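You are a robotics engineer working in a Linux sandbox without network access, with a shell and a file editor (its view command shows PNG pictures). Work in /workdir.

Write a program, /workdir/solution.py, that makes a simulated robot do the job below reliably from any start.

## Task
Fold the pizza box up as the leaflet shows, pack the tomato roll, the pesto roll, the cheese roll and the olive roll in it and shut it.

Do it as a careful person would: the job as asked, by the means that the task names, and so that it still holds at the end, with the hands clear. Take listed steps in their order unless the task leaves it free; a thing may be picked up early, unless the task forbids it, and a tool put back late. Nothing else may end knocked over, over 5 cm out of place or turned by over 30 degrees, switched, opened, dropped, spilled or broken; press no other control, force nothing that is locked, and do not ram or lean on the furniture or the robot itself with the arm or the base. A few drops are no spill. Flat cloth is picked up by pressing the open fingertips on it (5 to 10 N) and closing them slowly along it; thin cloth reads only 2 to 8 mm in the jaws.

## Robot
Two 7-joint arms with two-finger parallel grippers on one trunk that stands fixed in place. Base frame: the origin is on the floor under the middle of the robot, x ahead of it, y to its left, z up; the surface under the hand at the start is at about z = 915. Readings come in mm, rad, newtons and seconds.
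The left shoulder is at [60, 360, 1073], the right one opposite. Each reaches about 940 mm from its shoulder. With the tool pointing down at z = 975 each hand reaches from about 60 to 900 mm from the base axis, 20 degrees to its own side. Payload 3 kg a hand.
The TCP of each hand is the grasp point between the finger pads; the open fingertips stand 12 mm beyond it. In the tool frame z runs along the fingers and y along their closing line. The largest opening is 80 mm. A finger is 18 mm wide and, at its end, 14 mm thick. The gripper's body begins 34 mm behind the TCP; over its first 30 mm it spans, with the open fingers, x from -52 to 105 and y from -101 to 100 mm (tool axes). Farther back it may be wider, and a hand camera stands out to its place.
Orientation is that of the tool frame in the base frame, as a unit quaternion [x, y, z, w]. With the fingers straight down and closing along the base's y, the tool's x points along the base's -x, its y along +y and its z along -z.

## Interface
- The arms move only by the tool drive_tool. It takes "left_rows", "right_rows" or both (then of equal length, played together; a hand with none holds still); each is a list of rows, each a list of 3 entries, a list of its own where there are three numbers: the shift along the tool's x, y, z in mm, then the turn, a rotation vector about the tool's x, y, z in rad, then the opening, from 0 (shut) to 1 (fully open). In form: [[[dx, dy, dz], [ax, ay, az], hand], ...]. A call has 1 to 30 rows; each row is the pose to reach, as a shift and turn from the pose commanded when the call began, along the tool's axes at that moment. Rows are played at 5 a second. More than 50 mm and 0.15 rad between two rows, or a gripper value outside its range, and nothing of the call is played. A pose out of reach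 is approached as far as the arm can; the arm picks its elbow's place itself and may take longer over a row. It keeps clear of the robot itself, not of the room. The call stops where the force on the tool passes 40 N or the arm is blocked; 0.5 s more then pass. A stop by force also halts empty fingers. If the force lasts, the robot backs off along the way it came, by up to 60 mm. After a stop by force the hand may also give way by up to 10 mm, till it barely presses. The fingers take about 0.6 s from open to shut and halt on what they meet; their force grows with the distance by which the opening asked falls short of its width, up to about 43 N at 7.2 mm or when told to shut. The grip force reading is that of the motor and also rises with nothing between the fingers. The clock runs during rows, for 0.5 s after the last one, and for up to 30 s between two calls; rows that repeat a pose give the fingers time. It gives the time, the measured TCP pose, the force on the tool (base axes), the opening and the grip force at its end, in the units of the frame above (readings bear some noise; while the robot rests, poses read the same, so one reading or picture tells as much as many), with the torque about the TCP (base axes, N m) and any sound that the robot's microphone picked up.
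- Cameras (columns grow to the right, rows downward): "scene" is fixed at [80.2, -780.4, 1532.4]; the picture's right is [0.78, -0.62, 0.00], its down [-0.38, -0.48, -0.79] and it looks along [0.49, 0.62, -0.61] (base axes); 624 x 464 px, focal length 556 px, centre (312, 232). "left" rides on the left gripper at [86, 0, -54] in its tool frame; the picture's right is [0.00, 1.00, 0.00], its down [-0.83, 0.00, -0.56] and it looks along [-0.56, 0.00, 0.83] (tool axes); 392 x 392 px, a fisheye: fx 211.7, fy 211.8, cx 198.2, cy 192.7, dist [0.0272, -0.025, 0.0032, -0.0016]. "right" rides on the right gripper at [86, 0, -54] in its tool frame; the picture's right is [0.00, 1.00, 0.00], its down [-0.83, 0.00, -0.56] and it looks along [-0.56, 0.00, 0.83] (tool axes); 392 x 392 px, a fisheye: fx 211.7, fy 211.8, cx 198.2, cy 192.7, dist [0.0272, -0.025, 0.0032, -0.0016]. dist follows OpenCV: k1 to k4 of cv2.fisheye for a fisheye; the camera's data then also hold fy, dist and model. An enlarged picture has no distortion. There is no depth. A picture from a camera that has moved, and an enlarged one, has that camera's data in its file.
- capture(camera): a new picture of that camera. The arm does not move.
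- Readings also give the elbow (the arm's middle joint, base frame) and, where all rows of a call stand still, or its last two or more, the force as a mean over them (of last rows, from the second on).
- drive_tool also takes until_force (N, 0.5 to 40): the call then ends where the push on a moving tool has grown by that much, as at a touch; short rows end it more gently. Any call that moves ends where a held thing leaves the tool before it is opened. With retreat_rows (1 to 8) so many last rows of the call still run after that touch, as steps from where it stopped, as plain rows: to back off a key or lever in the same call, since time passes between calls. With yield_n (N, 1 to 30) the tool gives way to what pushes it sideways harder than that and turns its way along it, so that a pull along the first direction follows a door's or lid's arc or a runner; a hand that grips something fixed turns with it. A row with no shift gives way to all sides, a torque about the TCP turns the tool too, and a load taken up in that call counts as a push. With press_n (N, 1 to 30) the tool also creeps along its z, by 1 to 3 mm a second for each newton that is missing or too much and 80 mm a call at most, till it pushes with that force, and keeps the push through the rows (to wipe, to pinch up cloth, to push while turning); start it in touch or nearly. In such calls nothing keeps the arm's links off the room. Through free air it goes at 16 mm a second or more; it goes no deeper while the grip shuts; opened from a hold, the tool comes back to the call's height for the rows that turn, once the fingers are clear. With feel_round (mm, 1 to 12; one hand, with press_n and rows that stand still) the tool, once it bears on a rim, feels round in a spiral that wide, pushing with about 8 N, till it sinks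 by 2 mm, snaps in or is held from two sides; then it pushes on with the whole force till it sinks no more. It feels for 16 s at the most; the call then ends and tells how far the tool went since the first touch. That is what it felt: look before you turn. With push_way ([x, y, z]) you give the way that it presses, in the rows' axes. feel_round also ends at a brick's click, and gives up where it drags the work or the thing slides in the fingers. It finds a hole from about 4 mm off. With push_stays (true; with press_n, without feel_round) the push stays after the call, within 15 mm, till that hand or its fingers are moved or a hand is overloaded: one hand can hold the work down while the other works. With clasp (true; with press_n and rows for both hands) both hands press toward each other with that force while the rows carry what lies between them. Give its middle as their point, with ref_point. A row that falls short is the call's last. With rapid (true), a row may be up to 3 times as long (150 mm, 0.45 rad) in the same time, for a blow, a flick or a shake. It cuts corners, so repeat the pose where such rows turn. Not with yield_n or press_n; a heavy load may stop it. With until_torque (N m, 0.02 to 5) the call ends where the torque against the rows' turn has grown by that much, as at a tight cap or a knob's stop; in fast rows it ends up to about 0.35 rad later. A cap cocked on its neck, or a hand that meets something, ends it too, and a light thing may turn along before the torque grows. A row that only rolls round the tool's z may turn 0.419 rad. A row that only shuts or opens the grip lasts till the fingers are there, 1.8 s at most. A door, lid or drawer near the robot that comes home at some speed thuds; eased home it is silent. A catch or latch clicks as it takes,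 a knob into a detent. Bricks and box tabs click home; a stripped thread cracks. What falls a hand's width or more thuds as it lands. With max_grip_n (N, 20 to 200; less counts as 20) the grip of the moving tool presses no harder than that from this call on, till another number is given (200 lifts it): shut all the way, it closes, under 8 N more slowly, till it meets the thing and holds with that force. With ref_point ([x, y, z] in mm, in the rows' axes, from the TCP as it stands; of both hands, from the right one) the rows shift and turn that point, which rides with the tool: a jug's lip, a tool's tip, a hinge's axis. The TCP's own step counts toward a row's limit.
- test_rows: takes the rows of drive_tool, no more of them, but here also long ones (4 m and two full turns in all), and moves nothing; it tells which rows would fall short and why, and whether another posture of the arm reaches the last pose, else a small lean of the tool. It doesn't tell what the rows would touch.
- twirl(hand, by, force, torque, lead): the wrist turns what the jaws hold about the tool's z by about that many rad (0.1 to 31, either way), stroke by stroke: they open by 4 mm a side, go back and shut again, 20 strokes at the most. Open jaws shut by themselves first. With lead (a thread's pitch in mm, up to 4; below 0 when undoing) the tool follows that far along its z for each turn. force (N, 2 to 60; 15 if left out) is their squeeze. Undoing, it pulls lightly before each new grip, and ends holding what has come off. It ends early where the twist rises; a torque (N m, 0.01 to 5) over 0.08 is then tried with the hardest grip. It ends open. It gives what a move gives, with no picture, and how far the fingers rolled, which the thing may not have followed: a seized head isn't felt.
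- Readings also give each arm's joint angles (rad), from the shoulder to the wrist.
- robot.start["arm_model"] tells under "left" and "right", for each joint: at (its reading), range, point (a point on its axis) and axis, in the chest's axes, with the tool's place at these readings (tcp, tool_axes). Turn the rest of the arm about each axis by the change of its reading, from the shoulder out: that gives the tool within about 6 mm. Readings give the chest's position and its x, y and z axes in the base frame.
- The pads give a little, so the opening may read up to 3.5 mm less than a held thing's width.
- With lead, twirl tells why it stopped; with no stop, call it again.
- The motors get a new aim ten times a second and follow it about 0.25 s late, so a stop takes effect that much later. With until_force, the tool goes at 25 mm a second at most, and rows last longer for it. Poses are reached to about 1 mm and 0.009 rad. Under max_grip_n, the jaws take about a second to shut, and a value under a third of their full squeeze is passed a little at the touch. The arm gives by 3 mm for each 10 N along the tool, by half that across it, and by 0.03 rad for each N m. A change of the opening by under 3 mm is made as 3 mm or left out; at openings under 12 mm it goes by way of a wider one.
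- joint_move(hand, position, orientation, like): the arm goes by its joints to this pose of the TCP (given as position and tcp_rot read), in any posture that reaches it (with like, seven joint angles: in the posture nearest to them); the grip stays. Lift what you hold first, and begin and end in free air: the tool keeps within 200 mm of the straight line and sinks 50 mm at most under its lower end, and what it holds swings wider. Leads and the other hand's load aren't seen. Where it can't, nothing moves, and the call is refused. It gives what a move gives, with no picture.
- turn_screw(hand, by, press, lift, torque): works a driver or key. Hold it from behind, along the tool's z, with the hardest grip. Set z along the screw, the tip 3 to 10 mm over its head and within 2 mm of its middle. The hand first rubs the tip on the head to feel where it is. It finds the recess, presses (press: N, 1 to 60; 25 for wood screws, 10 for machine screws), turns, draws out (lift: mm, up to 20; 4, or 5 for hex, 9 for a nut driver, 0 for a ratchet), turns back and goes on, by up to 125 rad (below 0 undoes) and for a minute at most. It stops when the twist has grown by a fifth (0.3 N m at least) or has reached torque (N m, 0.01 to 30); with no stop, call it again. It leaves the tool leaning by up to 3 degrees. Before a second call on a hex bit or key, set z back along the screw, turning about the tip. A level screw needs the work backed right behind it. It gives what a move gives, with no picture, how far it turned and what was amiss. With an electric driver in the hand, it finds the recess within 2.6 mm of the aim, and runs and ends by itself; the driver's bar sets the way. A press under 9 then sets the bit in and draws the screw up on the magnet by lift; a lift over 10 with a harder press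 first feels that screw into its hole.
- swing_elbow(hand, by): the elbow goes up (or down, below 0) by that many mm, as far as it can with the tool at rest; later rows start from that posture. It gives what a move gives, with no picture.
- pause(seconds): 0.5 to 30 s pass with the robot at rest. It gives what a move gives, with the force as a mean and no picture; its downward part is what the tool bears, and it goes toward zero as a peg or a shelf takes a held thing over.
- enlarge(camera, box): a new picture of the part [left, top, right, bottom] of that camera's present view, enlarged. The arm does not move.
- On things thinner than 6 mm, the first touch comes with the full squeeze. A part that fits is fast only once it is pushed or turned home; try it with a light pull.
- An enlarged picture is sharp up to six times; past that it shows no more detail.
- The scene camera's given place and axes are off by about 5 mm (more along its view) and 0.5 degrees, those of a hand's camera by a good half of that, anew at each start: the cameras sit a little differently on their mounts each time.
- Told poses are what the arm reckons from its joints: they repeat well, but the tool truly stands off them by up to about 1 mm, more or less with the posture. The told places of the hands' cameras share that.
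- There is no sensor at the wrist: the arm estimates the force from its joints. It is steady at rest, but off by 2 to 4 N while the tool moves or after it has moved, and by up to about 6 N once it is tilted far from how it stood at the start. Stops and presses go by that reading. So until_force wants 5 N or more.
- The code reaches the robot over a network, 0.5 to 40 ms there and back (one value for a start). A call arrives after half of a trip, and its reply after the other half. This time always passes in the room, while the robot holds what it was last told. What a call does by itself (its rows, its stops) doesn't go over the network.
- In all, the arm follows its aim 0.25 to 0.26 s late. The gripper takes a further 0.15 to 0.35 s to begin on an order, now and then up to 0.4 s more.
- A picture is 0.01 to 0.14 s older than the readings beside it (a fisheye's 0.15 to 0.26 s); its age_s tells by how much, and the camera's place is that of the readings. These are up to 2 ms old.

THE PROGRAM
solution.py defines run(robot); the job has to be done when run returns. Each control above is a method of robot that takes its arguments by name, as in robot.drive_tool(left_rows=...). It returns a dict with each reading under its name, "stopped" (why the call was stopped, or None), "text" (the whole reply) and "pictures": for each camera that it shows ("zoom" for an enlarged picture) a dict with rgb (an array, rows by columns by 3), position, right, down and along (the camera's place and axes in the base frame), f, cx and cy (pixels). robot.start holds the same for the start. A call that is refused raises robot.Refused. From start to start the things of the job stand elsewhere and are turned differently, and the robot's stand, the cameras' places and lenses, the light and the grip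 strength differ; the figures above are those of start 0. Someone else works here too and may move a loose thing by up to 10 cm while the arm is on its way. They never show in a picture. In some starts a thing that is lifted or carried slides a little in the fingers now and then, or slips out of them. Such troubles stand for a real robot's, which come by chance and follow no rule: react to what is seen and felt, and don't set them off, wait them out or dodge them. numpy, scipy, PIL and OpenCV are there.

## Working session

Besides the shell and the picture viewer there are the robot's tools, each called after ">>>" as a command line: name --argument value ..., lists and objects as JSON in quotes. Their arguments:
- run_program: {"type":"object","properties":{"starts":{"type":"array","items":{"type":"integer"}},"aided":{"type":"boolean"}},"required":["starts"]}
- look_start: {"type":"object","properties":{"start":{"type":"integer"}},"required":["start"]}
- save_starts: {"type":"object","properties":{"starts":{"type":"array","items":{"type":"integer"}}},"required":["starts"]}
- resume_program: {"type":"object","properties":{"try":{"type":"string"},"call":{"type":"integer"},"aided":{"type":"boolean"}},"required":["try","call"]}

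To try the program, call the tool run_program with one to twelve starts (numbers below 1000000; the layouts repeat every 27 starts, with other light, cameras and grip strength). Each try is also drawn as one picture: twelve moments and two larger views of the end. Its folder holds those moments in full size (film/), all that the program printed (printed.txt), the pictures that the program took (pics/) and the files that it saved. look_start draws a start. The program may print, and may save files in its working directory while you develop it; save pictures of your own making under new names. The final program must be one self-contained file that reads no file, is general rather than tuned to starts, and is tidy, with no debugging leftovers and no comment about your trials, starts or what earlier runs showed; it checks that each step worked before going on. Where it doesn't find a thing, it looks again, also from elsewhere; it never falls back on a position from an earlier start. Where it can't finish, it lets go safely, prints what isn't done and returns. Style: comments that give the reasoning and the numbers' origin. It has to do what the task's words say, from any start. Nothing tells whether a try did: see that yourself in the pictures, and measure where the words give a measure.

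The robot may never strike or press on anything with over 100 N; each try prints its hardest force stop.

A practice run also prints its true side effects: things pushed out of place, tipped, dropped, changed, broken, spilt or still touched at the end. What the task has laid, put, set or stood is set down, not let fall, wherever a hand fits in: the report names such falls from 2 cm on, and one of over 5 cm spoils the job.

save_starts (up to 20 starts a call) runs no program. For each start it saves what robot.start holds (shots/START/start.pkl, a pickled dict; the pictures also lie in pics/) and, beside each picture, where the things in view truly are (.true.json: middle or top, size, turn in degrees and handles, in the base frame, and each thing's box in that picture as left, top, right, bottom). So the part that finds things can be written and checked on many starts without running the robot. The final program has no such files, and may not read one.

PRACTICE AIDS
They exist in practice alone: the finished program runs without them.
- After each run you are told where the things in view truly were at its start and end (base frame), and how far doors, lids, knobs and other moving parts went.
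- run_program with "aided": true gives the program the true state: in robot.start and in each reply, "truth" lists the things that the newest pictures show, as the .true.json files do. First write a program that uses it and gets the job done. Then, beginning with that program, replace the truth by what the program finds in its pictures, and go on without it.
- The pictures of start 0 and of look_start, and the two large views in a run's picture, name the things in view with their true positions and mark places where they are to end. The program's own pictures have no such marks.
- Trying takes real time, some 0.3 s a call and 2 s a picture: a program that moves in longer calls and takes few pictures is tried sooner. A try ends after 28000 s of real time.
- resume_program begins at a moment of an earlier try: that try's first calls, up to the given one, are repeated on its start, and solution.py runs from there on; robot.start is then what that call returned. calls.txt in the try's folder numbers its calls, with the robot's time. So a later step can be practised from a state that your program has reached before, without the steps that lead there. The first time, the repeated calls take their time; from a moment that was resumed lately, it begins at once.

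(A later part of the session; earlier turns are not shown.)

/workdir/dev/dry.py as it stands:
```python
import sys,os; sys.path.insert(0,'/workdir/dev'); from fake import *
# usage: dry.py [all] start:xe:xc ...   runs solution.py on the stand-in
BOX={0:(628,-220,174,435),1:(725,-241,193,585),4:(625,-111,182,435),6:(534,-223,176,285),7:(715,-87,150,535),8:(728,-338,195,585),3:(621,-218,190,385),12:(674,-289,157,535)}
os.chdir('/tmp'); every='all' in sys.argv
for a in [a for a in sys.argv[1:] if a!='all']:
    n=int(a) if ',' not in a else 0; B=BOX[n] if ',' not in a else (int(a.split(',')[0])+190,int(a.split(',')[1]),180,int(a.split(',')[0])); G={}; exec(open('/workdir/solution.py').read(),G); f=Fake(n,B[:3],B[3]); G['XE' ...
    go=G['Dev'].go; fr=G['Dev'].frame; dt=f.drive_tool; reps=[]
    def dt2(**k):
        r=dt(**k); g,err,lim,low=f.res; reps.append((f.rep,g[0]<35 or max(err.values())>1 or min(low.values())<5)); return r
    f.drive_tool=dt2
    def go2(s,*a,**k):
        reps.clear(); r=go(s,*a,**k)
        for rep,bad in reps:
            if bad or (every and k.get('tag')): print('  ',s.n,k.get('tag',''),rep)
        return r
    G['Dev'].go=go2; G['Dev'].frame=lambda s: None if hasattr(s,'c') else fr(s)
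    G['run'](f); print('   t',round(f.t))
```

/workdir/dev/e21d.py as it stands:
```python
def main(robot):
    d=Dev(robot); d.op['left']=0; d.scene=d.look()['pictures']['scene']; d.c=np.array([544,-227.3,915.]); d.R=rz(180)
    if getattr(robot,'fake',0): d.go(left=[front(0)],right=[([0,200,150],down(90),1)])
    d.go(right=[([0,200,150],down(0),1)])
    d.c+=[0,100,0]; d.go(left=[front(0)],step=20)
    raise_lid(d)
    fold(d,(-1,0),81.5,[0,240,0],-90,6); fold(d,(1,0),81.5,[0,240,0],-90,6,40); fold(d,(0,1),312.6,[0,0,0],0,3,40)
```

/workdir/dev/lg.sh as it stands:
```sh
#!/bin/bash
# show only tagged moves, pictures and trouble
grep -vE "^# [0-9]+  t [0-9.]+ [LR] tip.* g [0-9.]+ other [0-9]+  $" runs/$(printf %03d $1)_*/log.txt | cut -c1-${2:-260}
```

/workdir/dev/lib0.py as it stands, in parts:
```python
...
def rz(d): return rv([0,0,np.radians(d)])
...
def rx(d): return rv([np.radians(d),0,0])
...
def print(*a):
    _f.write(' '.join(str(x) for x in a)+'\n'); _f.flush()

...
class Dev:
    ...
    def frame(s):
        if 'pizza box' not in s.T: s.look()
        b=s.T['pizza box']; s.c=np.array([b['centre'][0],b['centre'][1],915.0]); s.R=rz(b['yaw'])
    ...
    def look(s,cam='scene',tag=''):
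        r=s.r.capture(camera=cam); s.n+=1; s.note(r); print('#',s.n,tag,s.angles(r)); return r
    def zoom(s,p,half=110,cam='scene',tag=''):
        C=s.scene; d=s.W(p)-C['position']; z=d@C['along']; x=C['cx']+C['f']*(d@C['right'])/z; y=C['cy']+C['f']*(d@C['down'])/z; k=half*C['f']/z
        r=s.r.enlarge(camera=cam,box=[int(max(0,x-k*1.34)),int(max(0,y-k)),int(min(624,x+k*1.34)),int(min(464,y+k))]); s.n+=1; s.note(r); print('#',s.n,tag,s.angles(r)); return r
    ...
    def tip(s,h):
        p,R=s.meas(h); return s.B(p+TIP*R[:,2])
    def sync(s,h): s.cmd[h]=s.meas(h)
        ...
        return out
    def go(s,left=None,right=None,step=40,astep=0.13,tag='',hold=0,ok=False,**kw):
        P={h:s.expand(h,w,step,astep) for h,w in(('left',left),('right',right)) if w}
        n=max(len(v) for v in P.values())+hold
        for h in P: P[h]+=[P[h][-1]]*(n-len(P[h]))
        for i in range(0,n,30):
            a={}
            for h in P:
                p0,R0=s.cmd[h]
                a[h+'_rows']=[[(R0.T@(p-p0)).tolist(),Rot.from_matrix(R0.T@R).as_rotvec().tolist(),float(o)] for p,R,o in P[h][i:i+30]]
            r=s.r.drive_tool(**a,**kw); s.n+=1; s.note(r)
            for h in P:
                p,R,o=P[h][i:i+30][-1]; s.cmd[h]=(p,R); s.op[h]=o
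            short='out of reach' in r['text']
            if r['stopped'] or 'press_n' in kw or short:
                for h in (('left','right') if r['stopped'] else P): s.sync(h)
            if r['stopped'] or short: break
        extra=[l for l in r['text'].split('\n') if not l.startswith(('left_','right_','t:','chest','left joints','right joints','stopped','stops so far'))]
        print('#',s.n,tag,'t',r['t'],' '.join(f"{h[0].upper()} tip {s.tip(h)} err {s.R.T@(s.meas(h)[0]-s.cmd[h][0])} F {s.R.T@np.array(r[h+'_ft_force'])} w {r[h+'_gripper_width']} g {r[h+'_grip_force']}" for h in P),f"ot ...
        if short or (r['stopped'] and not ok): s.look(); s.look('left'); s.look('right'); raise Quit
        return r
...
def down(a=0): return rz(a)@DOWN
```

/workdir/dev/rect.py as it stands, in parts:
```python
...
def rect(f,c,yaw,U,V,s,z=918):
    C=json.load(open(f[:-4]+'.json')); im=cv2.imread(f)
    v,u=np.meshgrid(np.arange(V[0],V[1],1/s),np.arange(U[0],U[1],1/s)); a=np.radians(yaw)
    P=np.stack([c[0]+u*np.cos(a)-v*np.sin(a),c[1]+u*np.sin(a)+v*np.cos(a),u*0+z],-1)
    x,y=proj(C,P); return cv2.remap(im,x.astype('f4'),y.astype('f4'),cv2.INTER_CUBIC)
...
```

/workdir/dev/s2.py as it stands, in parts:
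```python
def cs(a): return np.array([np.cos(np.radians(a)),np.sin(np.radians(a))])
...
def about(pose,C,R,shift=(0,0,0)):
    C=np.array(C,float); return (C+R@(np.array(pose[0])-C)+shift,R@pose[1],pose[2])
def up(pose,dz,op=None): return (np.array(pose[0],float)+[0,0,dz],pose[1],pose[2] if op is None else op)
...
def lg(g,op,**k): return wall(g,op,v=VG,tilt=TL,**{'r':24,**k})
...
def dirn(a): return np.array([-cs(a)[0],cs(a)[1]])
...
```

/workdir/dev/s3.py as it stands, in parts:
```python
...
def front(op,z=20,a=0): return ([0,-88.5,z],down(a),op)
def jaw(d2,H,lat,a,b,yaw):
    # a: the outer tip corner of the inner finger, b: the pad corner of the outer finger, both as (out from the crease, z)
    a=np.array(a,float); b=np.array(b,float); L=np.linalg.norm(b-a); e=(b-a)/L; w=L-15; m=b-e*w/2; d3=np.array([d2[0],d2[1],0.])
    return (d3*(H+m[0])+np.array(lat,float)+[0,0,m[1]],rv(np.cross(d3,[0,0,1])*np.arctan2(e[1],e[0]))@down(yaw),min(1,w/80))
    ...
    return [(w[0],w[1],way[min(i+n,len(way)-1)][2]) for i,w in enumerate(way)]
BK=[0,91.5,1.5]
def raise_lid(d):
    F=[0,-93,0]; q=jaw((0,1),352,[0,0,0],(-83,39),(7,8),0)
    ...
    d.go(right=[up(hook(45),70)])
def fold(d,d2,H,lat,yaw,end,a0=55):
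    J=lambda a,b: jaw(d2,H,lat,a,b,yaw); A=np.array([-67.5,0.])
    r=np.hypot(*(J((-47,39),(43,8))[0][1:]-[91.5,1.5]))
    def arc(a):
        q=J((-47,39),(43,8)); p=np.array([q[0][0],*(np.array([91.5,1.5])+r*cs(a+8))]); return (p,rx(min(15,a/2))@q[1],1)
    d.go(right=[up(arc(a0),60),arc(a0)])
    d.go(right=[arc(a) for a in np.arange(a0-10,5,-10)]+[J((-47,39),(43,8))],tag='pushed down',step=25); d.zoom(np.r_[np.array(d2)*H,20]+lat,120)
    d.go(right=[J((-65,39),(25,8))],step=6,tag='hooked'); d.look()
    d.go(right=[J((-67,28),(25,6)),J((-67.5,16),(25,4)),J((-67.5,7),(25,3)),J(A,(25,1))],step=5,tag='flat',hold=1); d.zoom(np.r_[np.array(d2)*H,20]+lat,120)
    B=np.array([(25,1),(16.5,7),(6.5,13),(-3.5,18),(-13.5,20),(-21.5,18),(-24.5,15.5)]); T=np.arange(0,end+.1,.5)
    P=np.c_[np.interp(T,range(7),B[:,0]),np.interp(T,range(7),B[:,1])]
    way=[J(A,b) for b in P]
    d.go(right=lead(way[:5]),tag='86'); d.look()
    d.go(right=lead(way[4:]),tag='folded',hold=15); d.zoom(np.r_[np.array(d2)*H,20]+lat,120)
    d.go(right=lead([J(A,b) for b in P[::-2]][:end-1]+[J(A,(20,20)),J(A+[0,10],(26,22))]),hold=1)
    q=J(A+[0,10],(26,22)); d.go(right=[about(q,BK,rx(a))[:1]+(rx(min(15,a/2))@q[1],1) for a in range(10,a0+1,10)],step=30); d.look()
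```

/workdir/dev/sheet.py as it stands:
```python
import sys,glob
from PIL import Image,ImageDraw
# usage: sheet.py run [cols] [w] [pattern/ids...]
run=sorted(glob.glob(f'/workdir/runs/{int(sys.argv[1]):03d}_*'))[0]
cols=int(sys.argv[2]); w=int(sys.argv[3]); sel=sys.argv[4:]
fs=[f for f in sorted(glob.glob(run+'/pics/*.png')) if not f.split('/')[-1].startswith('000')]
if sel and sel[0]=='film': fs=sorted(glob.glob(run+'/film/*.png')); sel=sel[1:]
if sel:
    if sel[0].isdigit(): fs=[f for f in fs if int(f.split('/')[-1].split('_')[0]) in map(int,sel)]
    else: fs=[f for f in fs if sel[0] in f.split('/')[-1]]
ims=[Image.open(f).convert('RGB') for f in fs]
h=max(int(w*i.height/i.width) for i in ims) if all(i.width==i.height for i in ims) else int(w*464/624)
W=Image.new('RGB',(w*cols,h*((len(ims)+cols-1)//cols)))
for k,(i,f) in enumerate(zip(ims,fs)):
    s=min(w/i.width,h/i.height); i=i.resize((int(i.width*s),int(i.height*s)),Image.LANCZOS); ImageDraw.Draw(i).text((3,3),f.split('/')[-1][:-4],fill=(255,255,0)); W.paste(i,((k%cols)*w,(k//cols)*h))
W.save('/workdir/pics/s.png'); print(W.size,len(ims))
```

View /workdir/pics/s.png

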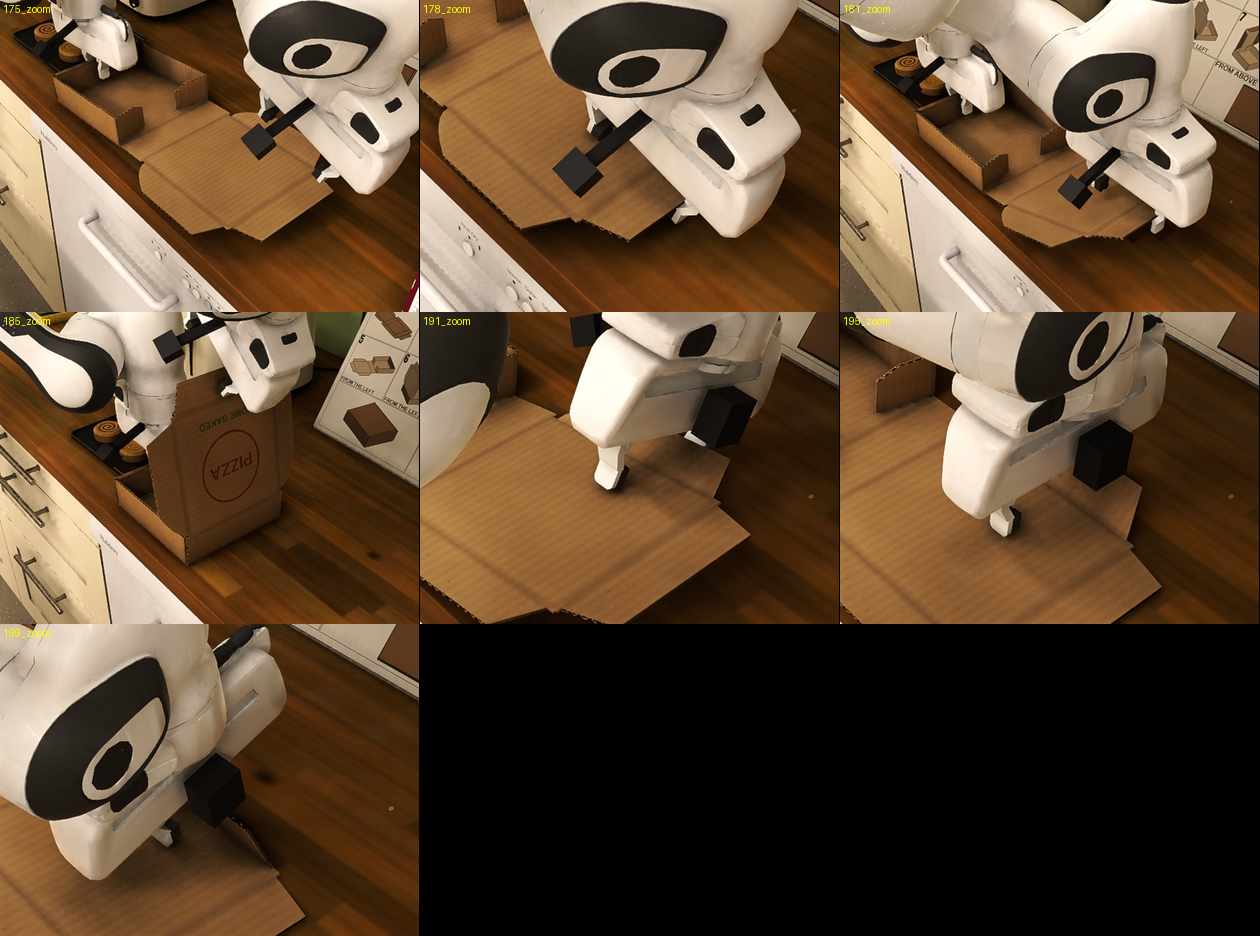

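```bash
cd /workdir
python3 - <<'E'
s=open('dev/lib0.py').read()
s=s.replace("hold=0,ok=False,**kw):","hold=0,ok=False,keep=False,**kw):")
s=s.replace("if r['stopped'] or 'press_n' in kw or short:","if r['stopped'] or ('press_n' in kw and not keep) or short:")
open('dev/lib0.py','w').write(s)
s=open('dev/s3.py').read()
s=s[:s.index('def fold(')]+'''def fold(d,d2,H,lat,yaw,end,a0=55):
    J=lambda a,b: jaw(d2,H,lat,a,b,yaw); A=np.array([-67.5,3.]); Z=np.r_[np.array(d2)*H,20]+lat
    r=np.hypot(*(J((-47,39),(43,8))[0][1:]-[91.5,1.5]))
    def arc(a):
        q=J((-47,39),(43,8)); p=np.array([q[0][0],*(np.array([91.5,1.5])+r*cs(a+8))]); return (p,rx(min(15,a/2))@q[1],1)
    d.go(right=[up(arc(a0),60),arc(a0)])
    d.go(right=[arc(a) for a in np.arange(a0-10,5,-10)]+[J((-47,39),(43,8))],tag='pushed down',step=25); d.look()
    d.go(right=[J((-65,39),(25,8))],step=6,tag='hooked')
    d.go(right=[J((-67,28),(25,6)),J((-67.5,16),(25,5)),J((-67.5,8),(25,4)),J((-67.5,4),(25,4))],step=5,tag='flat')
    PR=dict(press_n=20,push_stays=True,keep=True)
    d.go(right=[J((-67.5,4),(25,4))],hold=5,tag='press',**PR); d.look()
    B=np.array([(25,4),(16.5,10),(6.5,16),(-3.5,22),(-13.5,24),(-21.5,20),(-25.5,16)]); T=np.linspace(0,end,int(end*2.5)+1)
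    P=np.c_[np.interp(T,range(7),B[:,0]),np.interp(T,range(7),B[:,1])]
    fine=lambda P: [J(A+[0,1],b) for p,q in zip(P,P[1:]) for b in((p+q)/2,q)]
    stair=lambda w: [(x[0],x[1],w[i|1][2]) for i,x in enumerate(w)]
    d.go(right=stair(fine(P)),tag='fold',**PR); d.zoom(Z,120)
    back=P[::-1][:7]
    d.go(right=[J(A+[0,1],P[-1])]*15,tag='held',**PR); d.look()
    d.go(right=stair(fine(back)),tag='back',**PR); d.look()
    q=J(A+[0,14],back[-1]+[8,12]); q=(q[0],q[1],min(1,q[2]+.2))
    d.go(right=[q]+[about(q,BK,rx(a))[:1]+(rx(min(15,a/2))@q[1],q[2]) for a in range(10,a0+1,10)],step=30); d.sync('right'); d.look()
def reraise(d,a0):
    def hook(a):
        rho=np.interp(a,[0,20,45,97],[-19,0,0,-42]); e=cs(rho); b1=np.array([91.5,1.5])+208*cs(a)+1.5*cs(a-90); b=b1-np.interp(a,[55,80],[18,0])*np.array([-e[1],e[0]])
        return jaw((0,1),0,[0,0,0],b-95*e,b,0)
    q=hook(8); q=(q[0]+[0,38,0],q[1],1)
    d.go(right=[up(q,150),q],step=25); d.go(right=[hook(8)],step=10); d.look()
    d.go(right=[hook(a) for a in np.arange(14,99,6.5)],tag='97',hold=12); d.look()
    d.go(right=[hook(a) for a in np.arange(91,44,-6.5)]); d.go(right=[(hook(45)[0]+[0,30,0],hook(45)[1],1),(hook(45)[0]+[0,30,100],hook(45)[1],1)]); d.look()
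LC=np.array([91.5,49.5])
def edge(v,z,lean):
    R=rx(lean)@down(-90); return (np.array([0,v,z])-9*rx(lean)@[0,1,0],R,1)
def shut(d):
    def body(K): return ([0,K[0]+100,K[1]-46],down(0),0)
    def b1(a): return body(np.array([91.5,1.5])+190*cs(a)+1.5*cs(a-90)+[-5*(90-a)/40,-60])
    def b2(f): return body(LC+83*dirn(f)+1.5*dirn(f+90))
    d.go(left=[front(.4)],hold=2); d.go(left=[front(.4,90),edge(-110,100,40),edge(-110,44,40)]); d.go(left=[edge(-93,44,40)],step=8,tag='stop')
    d.go(right=[up(b1(42),150),b1(42)]); d.look()
    d.go(right=[b1(a) for a in np.arange(48,91,6)],tag='90',step=15); d.zoom([0,0,100],200)
    d.go(right=[b2(f) for f in np.arange(84,47,-6)],tag='48',step=8); d.zoom([0,0,80],170)
    d.go(right=[b2(f) for f in np.arange(42,17,-6)],tag='18',step=8); d.zoom([0,0,60],150); d.look('left')
    def flap(f,t,r=26): return edge(*(LC+173*dirn(f)+r*dirn(t-90)+1.5*dirn(t)),15)
    d.go(left=[edge(-125,50,40),edge(-122,85,15)]); d.look('left')
    d.go(left=[flap(18,t) for t in np.arange(58,-6,-7)],step=4,tag='tuck',hold=1); d.zoom([0,-60,60],110); d.look('left')
    d.go(left=[flap(f,-5) for f in np.arange(17,11,-1)],right=[b2(f) for f in np.arange(17,11,-1)],tag='down',hold=1); d.zoom([0,-60,60],110)
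    q=flap(12,-5); d.go(left=[(q[0]+[0,-20,2],q[1],1)],step=5,tag='off'); d.zoom([0,-60,60],110); d.look('left')
    d.go(left=[(q[0]+[0,-20,50],q[1],1),([0,-65,105],q[1],1),([0,-65,88],q[1],1)],right=[b2(12)],step=20)
    d.go(left=[([0,-65,45],q[1],1)],until_force=14,ok=True,step=5,tag='home'); d.zoom([0,0,40],130)
    d.go(left=[([0,-65,70],q[1],1),([0,-150,200],q[1],1)],right=[up(b2(12),20),up(b2(12),200)]); d.zoom([0,0,40],130)
    d.r.pause(seconds=5); d.zoom([0,0,40],130)
'''
open('dev/s3.py','w').write(s)
s=open('dev/e21d.py').read()
open('dev/e21d.py','w').write(s+"    reraise(d,20); shut(d)\n")
E
cat dev/lib0.py dev/s2.py dev/s3.py dev/e21d.py > solution.py; python3 dev/dry.py all 0 | tail -32; cat runs/032_start0/calls.txt | sed -n 135,156p | tr '\n' ';'
```

```text
   14 97 gap 66 L6R8 r: lim 0.82 j4 low 218
   20 pushed down gap 70 L6R5 r: lim 0.26 j7 low 37
   22 hooked gap 144 L8R8 r: lim 0.52 j7 low 37
   23 flat gap 125 L8R5 r: lim 0.52 j7 low 39
   24 press gap 125 L8R5 r: lim 0.52 j7 low 49
   26 fold gap 122 L8R8 r: lim 0.51 j4 low 30
   28 held gap 122 L8R8 r: lim 0.53 j7 low 33
   30 back gap 122 L8R8 r: lim 0.51 j4 low 30
   35 pushed down gap 114 L8R8 r: lim 0.10 j4 low 59
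   37 hooked gap 144 L8R8 r: lim 0.12 j4 low 52
   38 flat gap 134 L8R8 r: lim 0.19 j4 low 49
   39 press gap 134 L8R8 r: lim 0.38 j4 low 49
   41 fold gap 122 L8R8 r: lim 0.39 j4 low 30
   43 held gap 122 L8R8 r: lim 0.52 j7 low 33
   45 back gap 122 L8R8 r: lim 0.52 j7 low 30
   50 pushed down gap 177 L8R8 r: lim 0.71 j4 low 37
   52 hooked gap 209 L8R8 r: lim 0.69 j4 low 37
   53 flat gap 179 L8R5 r: lim 0.61 j4 low 39
   54 press gap 179 L8R5 r: lim 0.61 j4 low 49
   56 fold gap 145 L8R8 r: lim 0.61 j4 low 36
   58 held gap 145 L8R8 r: lim 0.62 j4 low 36
   60 back gap 148 L8R8 r: lim 0.61 j4 low 38
   67 97 gap 54 L6R8 r: lim 0.63 j4 low 73
   74 stop gap 261 L7R8 l: lim 0.88 j4 low 67
   77 90 gap 201 L7R8 r: lim 0.64 j4 low 74
   79 48 gap 148 L7R8 r: lim 0.68 j4 low 111
   81 18 gap 114 L8R8 r: lim 0.67 j4 low 76
   86 tuck gap 69 L7R5 l: lim 0.97 j4 low 117
   89 down gap 70 L7R5 l: lim 1.03 j4 low 100 r: lim 0.66 j4 low 67
   91 off gap 76 L7R5 l: lim 0.99 j4 low 100
   95 home gap 54 L7R5 l: lim 1.07 j4 low 88
   t 137
135 216.0 s capture;136 216.1 s capture;137 217.4 s drive_tool;138 220.5 s drive_tool;139 222.0 s drive_tool;140 223.3 s drive_tool;141 223.3 s enlarge;142 224.8 s drive_tool;143 226.2 s drive_tool;144 226.2 s enlarge;145 227.7 s drive_tool;146 227.7 s enlarge;147 229.1 s drive_tool;148 229.1 s capture;149 233.6 s drive_tool;150 233.6 s enlarge;151 235.7 s drive_tool;152 235.7 s capture;153 236.7 s drive_tool;154 240.2 s drive_tool;155 242.7 s drive_tool;156 242.7 s enlarge;
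```

```bash
cd /workdir && cat > dev/e22.py <<'E'
def main(robot):
    d=Dev(robot); d.op['left']=0; d.scene=d.look()['pictures']['scene']; d.c=np.array([546,-127.,915.]); d.R=rz(180)
    fold(d,(-1,0),81.5,[0,240,0],-90,6); d.frame(); fold(d,(1,0),81.5,[0,240,0],-90,6,40); d.frame(); fold(d,(0,1),312.6,[0,0,0],0,2.8,40); d.frame()
    reraise(d,20); shut(d)
E
cat dev/lib0.py dev/s2.py dev/s3.py dev/e22.py > solution.py
cat > dev/lg.sh <<'E'
#!/bin/bash
# show only tagged moves, pictures and trouble; $3: angle names to hide
grep -vE "^# [0-9]+  t [0-9.]+ [LR] tip.* g [0-9.]+ other [0-9]+  $" runs/$(printf %03d $((10#$1)))_*/log.txt | sed -E "s/(${3:-zzz})=[0-9-]+ //g; s/\.0([],])/\1/g; s/  +/ /g" | cut -c1-${2:-260}
E
```

```text
(no output)
```

>>> resume_program --try "032_start0" --call 153 --aided true

```text
start 0: the program ran to its end; ended at 297 s after 42 calls; force stops 1, the hardest at 40 N; side effects: pizza box front is still touched; pizza box inner is still touched; pizza box lid is still touched; picture: runs/033_start0/film.png
truly, at the start (base frame, mm): pizza box middle [628.0, -220.0, 916.0], turned 174.0 degrees; tomato roll middle [637.0, 67.0, 929.0], turned -88.0 degrees; pizza box inside top [627.0, -221.0, 918.0], turned 174.0 degrees; pesto roll middle [634.0, 151.0, 929.0], turned -18.0 degrees; cheese roll middle [553.0, 64.0, 929.0], turned 52.0 degrees; olive roll middle [550.0, 147.0, 929.0], turned 122.0 degrees; pizza box right back ear middle [505.0, -322.0, 916.0], turned to 0.0 degrees (shut 90.0, open 0.0); pizza box right side middle [518.0, -207.0, 916.0], turned to 0.0 degrees (shut 90.0, open 0.0); pizza box back wall middle [615.0, -335.0, 916.0], turned to -0.0 degrees (shut 90.0, open 0.0); pizza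 box right lid wing middle [502.0, -437.0, 916.0], turned to 0.0 degrees (shut 90.0, open 0.0); pizza box lid middle [603.0, -444.0, 916.0], turned to 0.0 degrees (shut 90.0, open 0.0); pizza box right front ear middle [531.0, -91.0, 916.0], turned to -0.0 degrees (shut 90.0, open 0.0); pizza box left back ear middle [725.0, -346.0, 916.0], turned to 0.0 degrees (shut 90.0, open 0.0); pizza box front wall middle [640.0, -104.0, 916.0], turned to -0.0 degrees (shut 90.0, open 0.0); pizza box left side middle [738.0, -232.0, 916.0], turned to 0.0 degrees (shut 90.0, open 0.0); kitchen scale tare button middle [726.0, 277.0, 934.0], slid to -0.0 (shut 0.0, open 2.0)
truly, at the end (base frame, mm): pizza box middle [546.0, -127.0, 917.0], turned -180.0 degrees; tomato roll middle [637.0, 67.0, 929.0], turned -88.0 degrees; pizza box inside top [546.0, -129.0, 919.0], turned -180.0 degrees; pesto roll middle [634.0, 151.0, 929.0], turned -18.0 degrees; cheese roll middle [553.0, 64.0, 929.0], turned 52.0 degrees; olive roll middle [550.0, 147.0, 929.0], turned 122.0 degrees; pizza box inner wall middle [545.0, -42.0, 944.0], turned to 99.5 degrees (shut 90.0, open 0.0); pizza box front wall middle [545.0, -36.0, 942.0], turned to 89.6 degrees (shut 90.0, open 0.0); pizza box wall top middle [545.0, -39.0, 967.0], turned to 81.0 degrees (shut 90.0, open 0.0); pizza box lid flap middle [547.0, -459.0, 916.0], turned to 0.1 degrees (shut 90.0, open 0.0); pizza box right front ear middle [487.0, -39.0, 943.0], turned to 89.6 degrees (shut 90.0, open 0.0); pizza box lid middle [546.0, -353.0, 917.0], turned to -0.5 degrees (shut 90.0, open 0.0); pizza box left lid wing middle [628.0, -356.0, 935.0], turned to 90.6 degrees (shut 90.0, open 0.0); pizza box right side middle [459.0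, -128.0, 942.0], turned to 88.7 degrees (shut 90.0, open 0.0); pizza box right lid wing middle [446.0, -357.0, 917.0], turned to 0.2 degrees (shut 90.0, open 0.0); pizza box left side middle [632.0, -127.0, 942.0], turned to 90.5 degrees (shut 90.0, open 0.0)
truly, parts that move: pizza box right back ear turns from 90 (shut) to 0 (open) degrees: 0 at the start, 0 to 101.2 on the way, 101.1 at the end; pizza box right side turns from 90 (shut) to 0 (open) degrees: 0 at the start, 0 to 88.8 on the way, 88.7 at the end; pizza box back wall turns from 90 (shut) to 0 (open) degrees: -0 at the start, -0.2 to 13.3 on the way, 0.9 at the end; pizza box right lid wing turns from 90 (shut) to 0 (open) degrees: 0 at the start, -0.7 to 1 on the way, 0.2 at the end; pizza box lid turns from 90 (shut) to 0 (open) degrees: 0 at the start, -3.3 to 14.1 on the way, -0.5 at the end; pizza box right front ear turns from 90 (shut) to 0 (open) degrees: -0 at the start, -0 to 89.9 on the way, 89.6 at the end; pizza box left back ear turns from 90 (shut) to 0 (open) degrees: 0 at the start, 0 to 101.6 on the way, 101.5 at the end; pizza box front wall turns from 90 (shut) to 0 (open) degrees: -0 at the start, -0 to 90.4 on the way, 89.6 at the end
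```

```bash
cd /workdir && dev/lg.sh 33 230 'inner_wall|front_wall|wall_top|[LR]_front_ear|[LR]_side|[LR]_back_ear'; python3 dev/sheet.py 33 3 420 film 3 5 7 8 9 11
```

```text
# 1 lid_flap=1 lid=-1 | box [546, -127, 917] -180.0 tilt 0
# 3 pushed down t 242.7 R tip [-86.9 239.1 21.3] err [-0.3 -0.9 0.3] F [1. 1.2 1.6] w 79.7 g 0.2 other 2 
# 4 L_lid_wing=10 lid=-3 lid_flap=1 back_wall=13 | box [546, -127, 917] -180.0 tilt 0
# 5 hooked t 243.9 R tip [-68.6 240.7 20.6] err [-0. 0.7 -0.4] F [-0.4 1. -0.4] w 79.7 g 0.0 other 2 
# 6 flat t 245.6 R tip [-67.5 241. 4.3] err [-0. 1. 0.3] F [-0.8 2.6 1.6] w 79.7 g 0.8 other 3 
# 7 press t 247.3 R tip [-67.7 240.6 1.8] err [-0.3 0.6 -2.2] F [ 3.1 3.2 20.1] w 80.0 g 1.7 other 2 
# 8 L_lid_wing=34 lid_flap=1 back_wall=1 | box [545, -126, 917] 180.0 tilt 1
# 9 fold t 253.8 R tip [-44.1 240.2 9.5] err [-1.9 0.2 -2.6] F [-3.1 1.8 19. ] w 28.8 g 0.1 other 3 
# 10 L_lid_wing=157 lid_flap=1 back_wall=1 R_lid_wing=1 | box [546, -126, 918] -180.0 tilt 1
# 11 held t 257.4 R tip [-44. 240.2 9.2] err [-1.8 0.2 -2.9] F [-3. 1.8 20.9] w 28.8 g 0.0 other 3 
# 12 L_lid_wing=158 lid_flap=1 back_wall=1 R_lid_wing=1 | box [546, -126, 918] -180.0 tilt 1
# 13 back t 260.3 R tip [-50.8 240. 12.6] err [-0.8 -0. -3.3] F [ 0.6 2.6 20.8] w 45.8 g 0.0 other 3 
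# 14 L_lid_wing=120 lid_flap=1 back_wall=1 R_lid_wing=1 | box [546, -126, 918] -180.0 tilt 1
# 16 L_lid_wing=91 back_wall=1 lid=-1 | box [546, -127, 917] -180.0 tilt 0
# 18 pushed down t 265.9 R tip [ 86.6 241. 21.2] err [0.1 0.9 0.1] F [ 0.1 -0. 0.2] w 80.0 g 0.0 other 3 
# 19 R_lid_wing=1 lid=-1 lid_flap=1 | box [546, -127, 917] -180.0 tilt 1
# 20 hooked t 267.1 R tip [ 68.7 241. 21.1] err [ 0.1 0.9 -0. ] F [ 0.6 -0.2 1.2] w 80.0 g 0.6 other 3 
# 21 flat t 268.8 R tip [ 67.7 241.5 4.1] err [-0.1 1.4 0.1] F [0.7 1.3 0.8] w 80.0 g 0.1 other 3 
# 22 press t 270.5 R tip [ 67.3 241.3 3.2] err [-0.4 1.2 -0.8] F [ 7.9 1.6 21.2] w 79.4 g 0.0 other 4 
# 23 lid_flap=1 | box [546, -127, 917] -180.0 tilt 1
# 24 fold t 277.0 R tip [ 41.6 241.1 8.2] err [-0.5 1. -3.8] F [ 9.9 1. 23.2] w 28.2 g 0.0 other 3 
# 25 lid_flap=1 L_lid_wing=91 back_wall=1 | box [546, -127, 917] -179.0 tilt 1
# 26 held t 280.6 R tip [ 41.5 241.1 8.2] err [-0.6 1. -3.8] F [ 9.2 0.9 23.1] w 28.2 g 0.1 other 3 
# 27 lid_flap=1 L_lid_wing=91 | box [546, -127, 917] -179.0 tilt 1
# 28 back t 283.5 R tip [ 47.3 241.1 11.6] err [-2.5 1. -4.2] F [ 2.7 0.2 21.6] w 45.1 g 0.0 other 2 
# 29 lid_flap=1 L_lid_wing=91 | box [547, -127, 918] -179.0 tilt 1
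# 31 lid=-1 back_wall=1 | box [546, -127, 918] -180.0 tilt 0
# 33 pushed down t 290.9 R tip [ -1. 318.6 21.3] err [-1. 0.9 0.2] F [-0.2 -0.1 0.6] w 80.0 g 0.0 other 1 
# 34 lid_flap=1 lid=-1 L_lid_wing=91 | box [546, -127, 918] -180.0 tilt 0
# 35 hooked t 292.0 R tip [ -0.8 300. 21.4] err [-0.8 0.3 0.4] F [0.5 0.7 0.7] w 80.0 g 0.0 other 2 
# 36 flat t 293.8 R tip [ -0.5 298.6 4.1] err [-0.5 -0.2 0.1] F [0.4 1.4 0.6] w 80.0 g 0.0 other 2 
# 37 press t 295.5 R tip [ -0.8 298.6 2.8] err [-0.7 -0.2 -1.2] F [ 6. -1.9 20. ] w 80.0 g 0.1 other 3 
# 38 L_lid_wing=91 | box [546, -127, 917] -180.0 tilt 1
# 39 fold t 296.5 R tip [ -2. 297.7 3.4] err [0. 0. 0.] F [0.2 1.2 1.9] w 73.9 g 0.0 other 3 stopped in row 3 (right hand): the force on the tool passed its limit at 40 N (the reading 
# 40 L_lid_wing=91 | box [546, -127, 917] -180.0 tilt 1
# 41 L_lid_wing=91 | box [546, -127, 917] -180.0 tilt 1
# 42 L_lid_wing=91 | box [546, -127, 917] -180.0 tilt 1
(1260, 624) 6
```

View /workdir/pics/s.png

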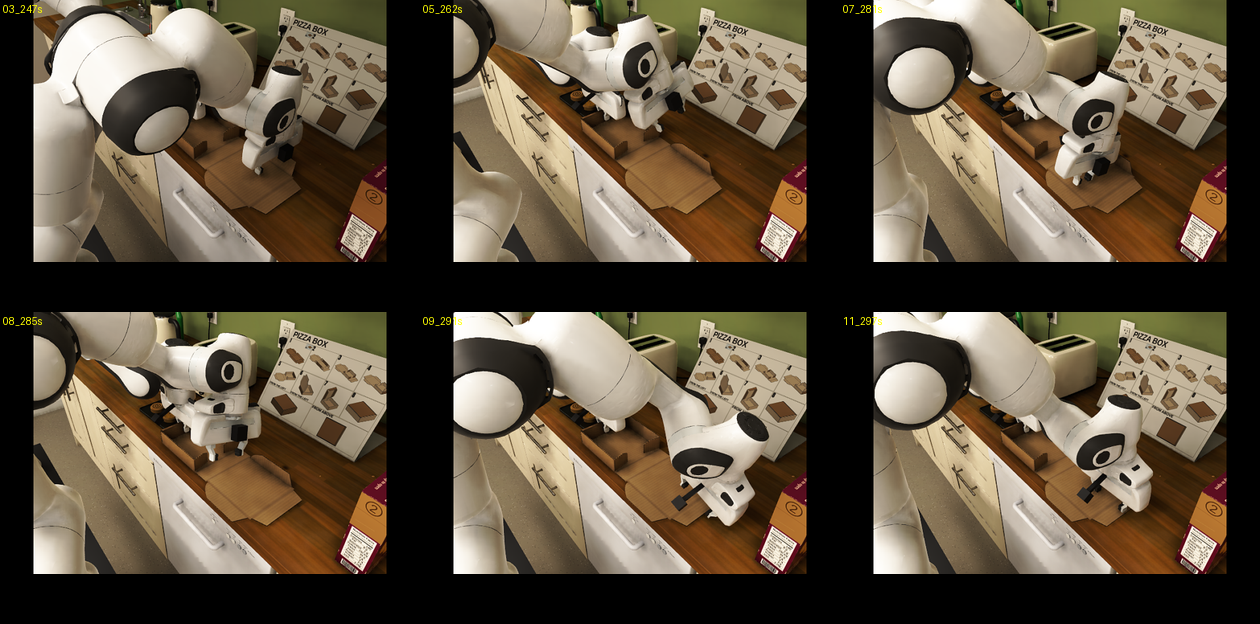

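```bash
cd /workdir
python3 - <<'E'
s=open('dev/s3.py').read()
s=s.replace("""    d.go(right=[up(arc(a0),60),arc(a0)])
    d.go(right=[arc(a) for a in np.arange(a0-10,5,-10)]+""","""    d.go(right=[up(arc(a0),60),arc(a0)],left=[tilted(10)])
    d.go(right=[arc(a) for a in np.arange(a0-10,5,-10)]+""")
s=s.replace("""    d.go(right=[J((-67,28),(25,6)),J((-67.5,16)""","""    d.go(left=[tilted(0)],hold=1); d.look()
    d.go(right=[J((-67,28),(25,6)),J((-67.5,16)""")
s=s.replace("BK=[0,91.5,1.5]","BK=[0,91.5,1.5]\ndef tilted(a): return about(front(0),[0,-93,0],rx(a))")
s=s.replace("for a in range(10,a0+1,10)],step=30); d.sync('right')","for a in(10,20)],step=30); d.sync('right')")
s=s.replace("d.go(right=[up(q,150),q],step=25); d.go(right=[hook(8)],step=10); d.look()","d.go(right=[up(q,150),q],left=[tilted(10)],step=25); d.go(right=[hook(8)],step=10); d.look(); d.go(left=[tilted(0)],hold=1)")
open('dev/s3.py','w').write(s)
E
cat > dev/e22.py <<'E'
def main(robot):
    d=Dev(robot); d.op['left']=0; d.scene=d.look()['pictures']['scene']; d.c=np.array([546,-127.,915.]); d.R=rz(180)
    fold(d,(1,0),81.5,[0,240,0],-90,6,25); fold(d,(0,1),312.6,[0,0,0],0,2.8,25)
    reraise(d,20); shut(d)
E
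cat dev/lib0.py dev/s2.py dev/s3.py dev/e22.py > solution.py; grep -n "" runs/033_start0/calls.txt | sed -n 165,172p
```

```text
165:165 257.4 s capture
166:166 260.3 s drive_tool
167:167 260.3 s capture
168:168 262.1 s drive_tool
169:169 262.1 s capture
170:170 263.8 s drive_tool
171:171 265.9 s drive_tool
172:172 265.9 s capture
```

>>> resume_program --try "033_start0" --call 169 --aided true

```text
start 0: the program ran to its end; ended at 332 s after 53 calls; force stops 1, the hardest at 48 N; side effects: pizza box front is still touched; pizza box lid is still touched; pizza box flap is still touched; picture: runs/034_start0/film.png
truly, at the start (base frame, mm): pizza box middle [628.0, -220.0, 916.0], turned 174.0 degrees; tomato roll middle [637.0, 67.0, 929.0], turned -88.0 degrees; pizza box inside top [627.0, -221.0, 918.0], turned 174.0 degrees; pesto roll middle [634.0, 151.0, 929.0], turned -18.0 degrees; cheese roll middle [553.0, 64.0, 929.0], turned 52.0 degrees; olive roll middle [550.0, 147.0, 929.0], turned 122.0 degrees; pizza box right back ear middle [505.0, -322.0, 916.0], turned to 0.0 degrees (shut 90.0, open 0.0); pizza box right side middle [518.0, -207.0, 916.0], turned to 0.0 degrees (shut 90.0, open 0.0); pizza box back wall middle [615.0, -335.0, 916.0], turned to -0.0 degrees (shut 90.0, open 0.0); pizza box right lid wing middle [502.0, -437.0, 916.0], turned to 0.0 degrees (shut 90.0, open 0.0); pizza box lid middle [603.0, -444.0, 916.0], turned to 0.0 degrees (shut 90.0, open 0.0); pizza box right front ear middle [531.0, -91.0, 916.0], turned to -0.0 degrees (shut 90.0, open 0.0); pizza box left back ear middle [725.0, -346.0, 916.0], turned to 0.0 degrees (shut 90.0, open 0.0); pizza box front wall middle [640.0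, -104.0, 916.0], turned to -0.0 degrees (shut 90.0, open 0.0); pizza box left side middle [738.0, -232.0, 916.0], turned to 0.0 degrees (shut 90.0, open 0.0); kitchen scale tare button middle [726.0, 277.0, 934.0], slid to -0.0 (shut 0.0, open 2.0)
truly, at the end (base frame, mm): pizza box middle [551.0, -109.0, 937.0], turned 179.0 degrees; tomato roll middle [637.0, 67.0, 929.0], turned -88.0 degrees; pizza box inside top [551.0, -111.0, 938.0], turned 179.0 degrees; cheese roll middle [553.0, 62.0, 929.0], turned 52.0 degrees; pizza box front wall middle [552.0, -25.0, 981.0], turned to 89.5 degrees (shut 90.0, open 0.0); pizza box lid flap middle [548.0, -389.0, 1019.0], turned to 84.9 degrees (shut 90.0, open 0.0); pizza box inner wall middle [552.0, -32.0, 980.0], turned to 98.4 degrees (shut 90.0, open 0.0); pizza box wall top middle [552.0, -33.0, 1004.0], turned to 80.7 degrees (shut 90.0, open 0.0); pizza box lid middle [549.0, -322.0, 959.0], turned to 29.5 degrees (shut 90.0, open 0.0); small baking tin middle [593.0, 107.0, 920.0], turned -88.0 degrees; pizza box right lid wing middle [467.0, -314.0, 977.0], turned to 90.3 degrees (shut 90.0, open 0.0); pizza box left lid wing middle [631.0, -316.0, 977.0], turned to 90.6 degrees (shut 90.0, open 0.0); pizza box right side middle [464.0, -113.0, 960.0], turned to 88.7 degrees (shut 90.0, open 0.0); pizza box left side middle [637.0, -115.0, 960.0], turned to 90.4 degrees (shut 90.0, open 0.0); pizza box right back ear middle [490.0, -195.0, 942.0], turned to 101.0 degrees (shut 90.0, open 0.0); pizza box left back ear middle [610.0, -196.0, 942.0], turned to 101.3 degrees (shut 90.0, open 0.0)
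truly, parts that move: pizza box right back ear turns from 90 (shut) to 0 (open) degrees: 0 at the start, 0 to 101.2 on the way, 101 at the end; pizza box right side turns from 90 (shut) to 0 (open) degrees: 0 at the start, 0 to 88.8 on the way, 88.7 at the end; pizza box back wall turns from 90 (shut) to 0 (open) degrees: -0 at the start, -0 to 13.3 on the way, 1.4 at the end; pizza box right lid wing turns from 90 (shut) to 0 (open) degrees: 0 at the start, 0 to 156.4 on the way, 90.3 at the end; pizza box lid turns from 90 (shut) to 0 (open) degrees: 0 at the start, -47.5 to 50.9 on the way, 29.5 at the end; pizza box right front ear turns from 90 (shut) to 0 (open) degrees: -0 at the start, -0 to 90 on the way, 89.6 at the end; pizza box left back ear turns from 90 (shut) to 0 (open) degrees: 0 at the start, 0 to 101.5 on the way, 101.3 at the end; pizza box front wall turns from 90 (shut) to 0 (open) degrees: -0 at the start, -0 to 90.5 on the way, 89.5 at the end
```

```bash
cd /workdir && dev/lg.sh 34 230 'inner_wall|front_wall|wall_top|[LR]_front_ear|[LR]_side|[LR]_back_ear'; python3 dev/sheet.py 34 4 330 zoom
```

```text
# 1 L_lid_wing=91 back_wall=1 lid=-1 | box [546, -127, 917] -180.0 tilt 1
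# 3 pushed down t 265.2 R tip [ 86.7 241.1 21.5] err [0.1 1. 0.4] F [-0.9 -0.5 0.6] w 80.0 g 0.1 other 2 
# 4 R_lid_wing=1 lid=-3 lid_flap=1 | box [547, -124, 933] 180.0 tilt 9
# 5 hooked t 266.3 R tip [ 67.9 241.2 21.4] err [-0.7 1.2 0.3] F [-0.1 -0.6 -1.2] w 80.0 g 0.0 other 2 
# 7 R_lid_wing=1 lid=-1 lid_flap=1 | box [547, -126, 917] 180.0 tilt 0
# 8 flat t 269.1 R tip [ 66.7 242.4 5.3] err [-0.9 2.3 1.3] F [1.2 4.1 1.3] w 80.0 g 0.4 other 5 
# 9 press t 270.9 R tip [ 66.9 242.5 1.6] err [-0.6 2.5 -2.4] F [ 6.7 2.9 18.7] w 80.0 g 0.5 other 3 
# 10 R_lid_wing=32 lid_flap=1 | box [548, -125, 917] -180.0 tilt 0
# 11 fold t 277.5 R tip [ 41.2 242.1 9. ] err [-0.9 2. -3. ] F [11.8 3.6 24.9] w 29.1 g 0.1 other 6 
# 12 R_lid_wing=156 lid_flap=1 L_lid_wing=91 | box [548, -125, 917] -180.0 tilt 1
# 13 held t 281.1 R tip [ 41.1 242.1 9.1] err [-1. 2. -2.9] F [ 7. 2.9 21.8] w 29.4 g 0.1 other 5 
# 14 R_lid_wing=156 lid_flap=1 L_lid_wing=91 | box [548, -125, 917] -180.0 tilt 0
# 15 back t 284.0 R tip [ 47.5 242.1 12.2] err [-2.4 2. -3.6] F [ 3.1 3.2 20.2] w 45.8 g 0.1 other 5 
# 16 R_lid_wing=116 lid_flap=1 L_lid_wing=91 | box [549, -125, 917] -179.0 tilt 0
# 18 R_lid_wing=90 lid=-1 back_wall=1 lid_flap=1 | box [548, -126, 917] -180.0 tilt 0
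# 20 pushed down t 290.2 R tip [ -0.3 317. 21.3] err [-0.3 -0.7 0.3] F [ 0.6 -0.3 0.8] w 80.0 g 0.1 other 1 
# 21 lid_flap=1 lid=-3 L_lid_wing=91 R_lid_wing=90 | box [547, -124, 933] 180.0 tilt 10
# 22 hooked t 291.3 R tip [ 0.2 299.1 21.1] err [ 0.2 -0.6 0.1] F [-0. 1.9 -0.9] w 80.0 g 0.1 other 2 
# 24 lid_flap=1 lid=-1 R_lid_wing=90 L_lid_wing=91 | box [547, -127, 918] -180.0 tilt 0
# 25 flat t 294.3 R tip [ -0.6 298.7 5.3] err [-0.6 -0.1 1.3] F [0.3 5. 4.3] w 79.7 g 0.0 other 4 
# 26 press t 296.0 R tip [ -0.8 299.2 1.8] err [-0.7 0.6 -2.2] F [ 4.1 5. 18.8] w 80.0 g 0.2 other 4 
# 27 lid_flap=33 R_lid_wing=90 L_lid_wing=91 | box [548, -125, 917] -180.0 tilt 1
# 28 fold t 299.3 R tip [ -1.6 285.3 9.5] err [-1.5 0.3 -4.7] F [ 3.8 7.6 26.3] w 52.2 g 0.0 other 2 
# 29 lid_flap=101 R_lid_wing=90 L_lid_wing=91 | box [548, -126, 917] -180.0 tilt 1
# 30 held t 302.9 R tip [ -1.8 285.3 10. ] err [-1.7 0.1 -4.2] F [ 4.1 6.4 22.5] w 52.2 g 0.1 other 2 
# 31 lid_flap=101 R_lid_wing=90 L_lid_wing=91 | box [548, -126, 917] -180.0 tilt 1
# 32 back t 305.8 R tip [ -2.6 295.4 3.2] err [-2.5 -1.5 -2.2] F [ 1.7 -0.4 19.6] w 74.2 g 0.1 other 4 
# 33 lid_flap=56 R_lid_wing=90 L_lid_wing=91 | box [548, -124, 917] -180.0 tilt 1
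# 35 lid_flap=56 lid=-1 R_lid_wing=90 L_lid_wing=91 | box [548, -126, 917] -180.0 tilt 0
# 38 lid_flap=63 lid=-3 R_lid_wing=90 L_lid_wing=91 | box [549, -116, 933] 179.0 tilt 10
# 40 97 t 318.1 R tip [ 0.5 33.1 234. ] err [ 0.5 0.6 -0.2] F [ 1.2 -0.5 -1.2] w 80.0 g 0.1 other 2 
# 41 lid_flap=-7 lid=10 R_lid_wing=90 L_lid_wing=91 | box [547, -126, 917] 180.0 tilt 0
# 44 lid_flap=20 lid=21 R_lid_wing=90 | box [547, -127, 917] 180.0 tilt 0
# 47 stop t 328.1 L tip [ -0.8 -100.2 38.6] err [-0.8 -0.3 0.4] F [-1.8 -1.2 0.4] w 79.4 g 0.0 other 1 
# 49 lid_flap=81 lid=9 L_lid_wing=91 R_lid_wing=90 | box [547, -123, 936] 180.0 tilt 12
# 50 90 t 332.3 R tip [ -1.8 289.7 78. ] err [0. 0. 0.] F [-0.9 11.6 5.1] w 9.0 g 0.0 other 7 stopped in row 9 (right hand): the force on the tool passed its limit at 48 N (the reading 
# 51 lid_flap=85 lid=29 R_lid_wing=90 L_lid_wing=91 | box [551, -109, 937] 179.0 tilt 13
# 52 lid_flap=85 lid=29 R_lid_wing=90 L_lid_wing=91 | box [551, -109, 937] 179.0 tilt 13
# 53 lid_flap=85 lid=29 R_lid_wing=90 L_lid_wing=91 | box [551, -109, 937] 179.0 tilt 13
(1320, 245) 2
```

View /workdir/pics/s.png

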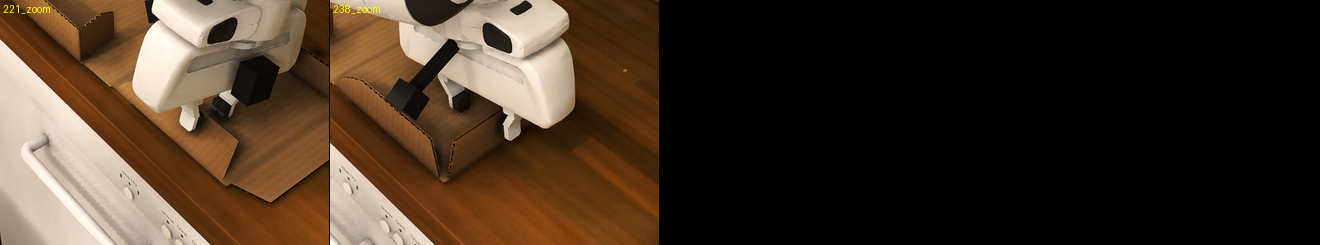

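```bash
cd /workdir
python3 - <<'E'
import json,glob
for n in range(14):
    T={}
    for f in glob.glob(f'shots/{n}/pics/*.true.json'):
        for t in json.load(open(f))['things']: T[t['name']]=t
    b=T['pizza box']; s=f"{n}: box {b['centre'][:2]} {b['yaw']}"
    for k,t in T.items():
        if k.startswith('pizza') or 'roll' in k: continue
        s+=f" | {k[:14]} {[int(x) for x in t.get('centre',[0,0])[:2]]}"+(f" {[int(x) for x in t['size']]} {t.get('yaw')}" if 'size' in t else '')
    print(s[:330])
E
sed -n 200,206p runs/034_start0/calls.txt
```

```text
0: box [628.0, -220.0] 174.0 | kitchen scale  [726, 277]
1: box [725.0, -241.0] -167.0 | small baking t [728, 168] [190, 190, 10] -95.0 | toaster browni [877, 110]
2: box [720.0, -190.0] 178.0 | small baking t [726, 170] [190, 190, 10] -89.0
3: box [621.0, -218.0] -170.0 | small baking t [509, 135] [190, 190, 10] 70.0 | kitchen scale  [676, 227] | toaster browni [677, 60] | toaster lever [786, 90]
4: box [625.0, -111.0] -178.0 | toaster lever [836, 190] | kitchen scale  [726, 327] | small baking t [585, 222] [190, 190, 10] -91.0 | toaster browni [727, 160] | toaster [867, 190] [170, 270, 190] -90.0 | kitchen scale [810, 385] [170, 220, 18] -88.0
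5: box [701.0, -186.0] 176.0 | small baking t [681, 188] [190, 190, 10] 90.0
6: box [534.0, -223.0] 176.0 | toaster lever [686, 90] | kitchen scale  [576, 227] | toaster cancel [580, 120] | kitchen scale [660, 285] [170, 220, 18] -88.0 | toaster [717, 90] [170, 270, 190] -90.0
7: box [715.0, -87.0] 150.0 | small baking t [710, 223] [190, 190, 10] 92.0
8: box [728.0, -338.0] -165.0 | small baking t [706, 16] [190, 190, 10] -95.0 | toaster browni [877, 10]
9: box [701.0, -257.0] 153.0 | small baking t [668, 67] [190, 190, 10] 12.0 | kitchen scale  [826, 177] | toaster browni [827, 10] | kitchen scale [910, 235] [170, 220, 18] -88.0 | kettle switch [863, 428]
10: box [630.0, -208.0] 163.0 | small baking t [652, 165] [190, 190, 10] -173.0
11: box [604.0, -180.0] -166.0 | small baking t [559, 253] [190, 190, 10] -109.0
12: box [674.0, -289.0] 157.0
13: box [720.0, -223.0] 165.0 | small baking t [706, 152] [190, 190, 10] -88.0
200 302.9 s capture
201 305.8 s drive_tool
202 305.8 s capture
203 307.4 s drive_tool
204 307.4 s capture
205 309.9 s drive_tool
206 311.2 s drive_tool
```

```bash
cd /workdir && python3 - <<'E'
import sys; sys.path.insert(0,'dev'); from rect import *
out=[]
for n,xe,yt in((0,435,140),(6,285,90),(8,585,40),(4,435,190)):
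    f=f'shots/{n}/pics/000_scene.png'; s=.55
    im=rect(f,(xe,yt),180,(-480,60),(-150,950),s,915); im=cv2.convertScaleAbs(im,alpha=1.4)
    for v in range(-100,950,100): x=int((v+150)*s); cv2.line(im,(x,0),(x,300),(255,255,255) if v%500==0 else (120,120,120)); cv2.putText(im,str(-v),(x-12,12),0,.35,(255,255,0))
    for u in range(-400,60,100): y=int((u+480)*s); cv2.line(im,(0,y),(700,y),(120,120,120)); cv2.putText(im,str(-u),(0,y),0,.35,(255,255,0))
    out.append(im)
cv2.imwrite('pics/s.png',np.vstack([np.hstack(out[:2]),np.hstack(out[2:])]))
E
```

```text
(no output)
```

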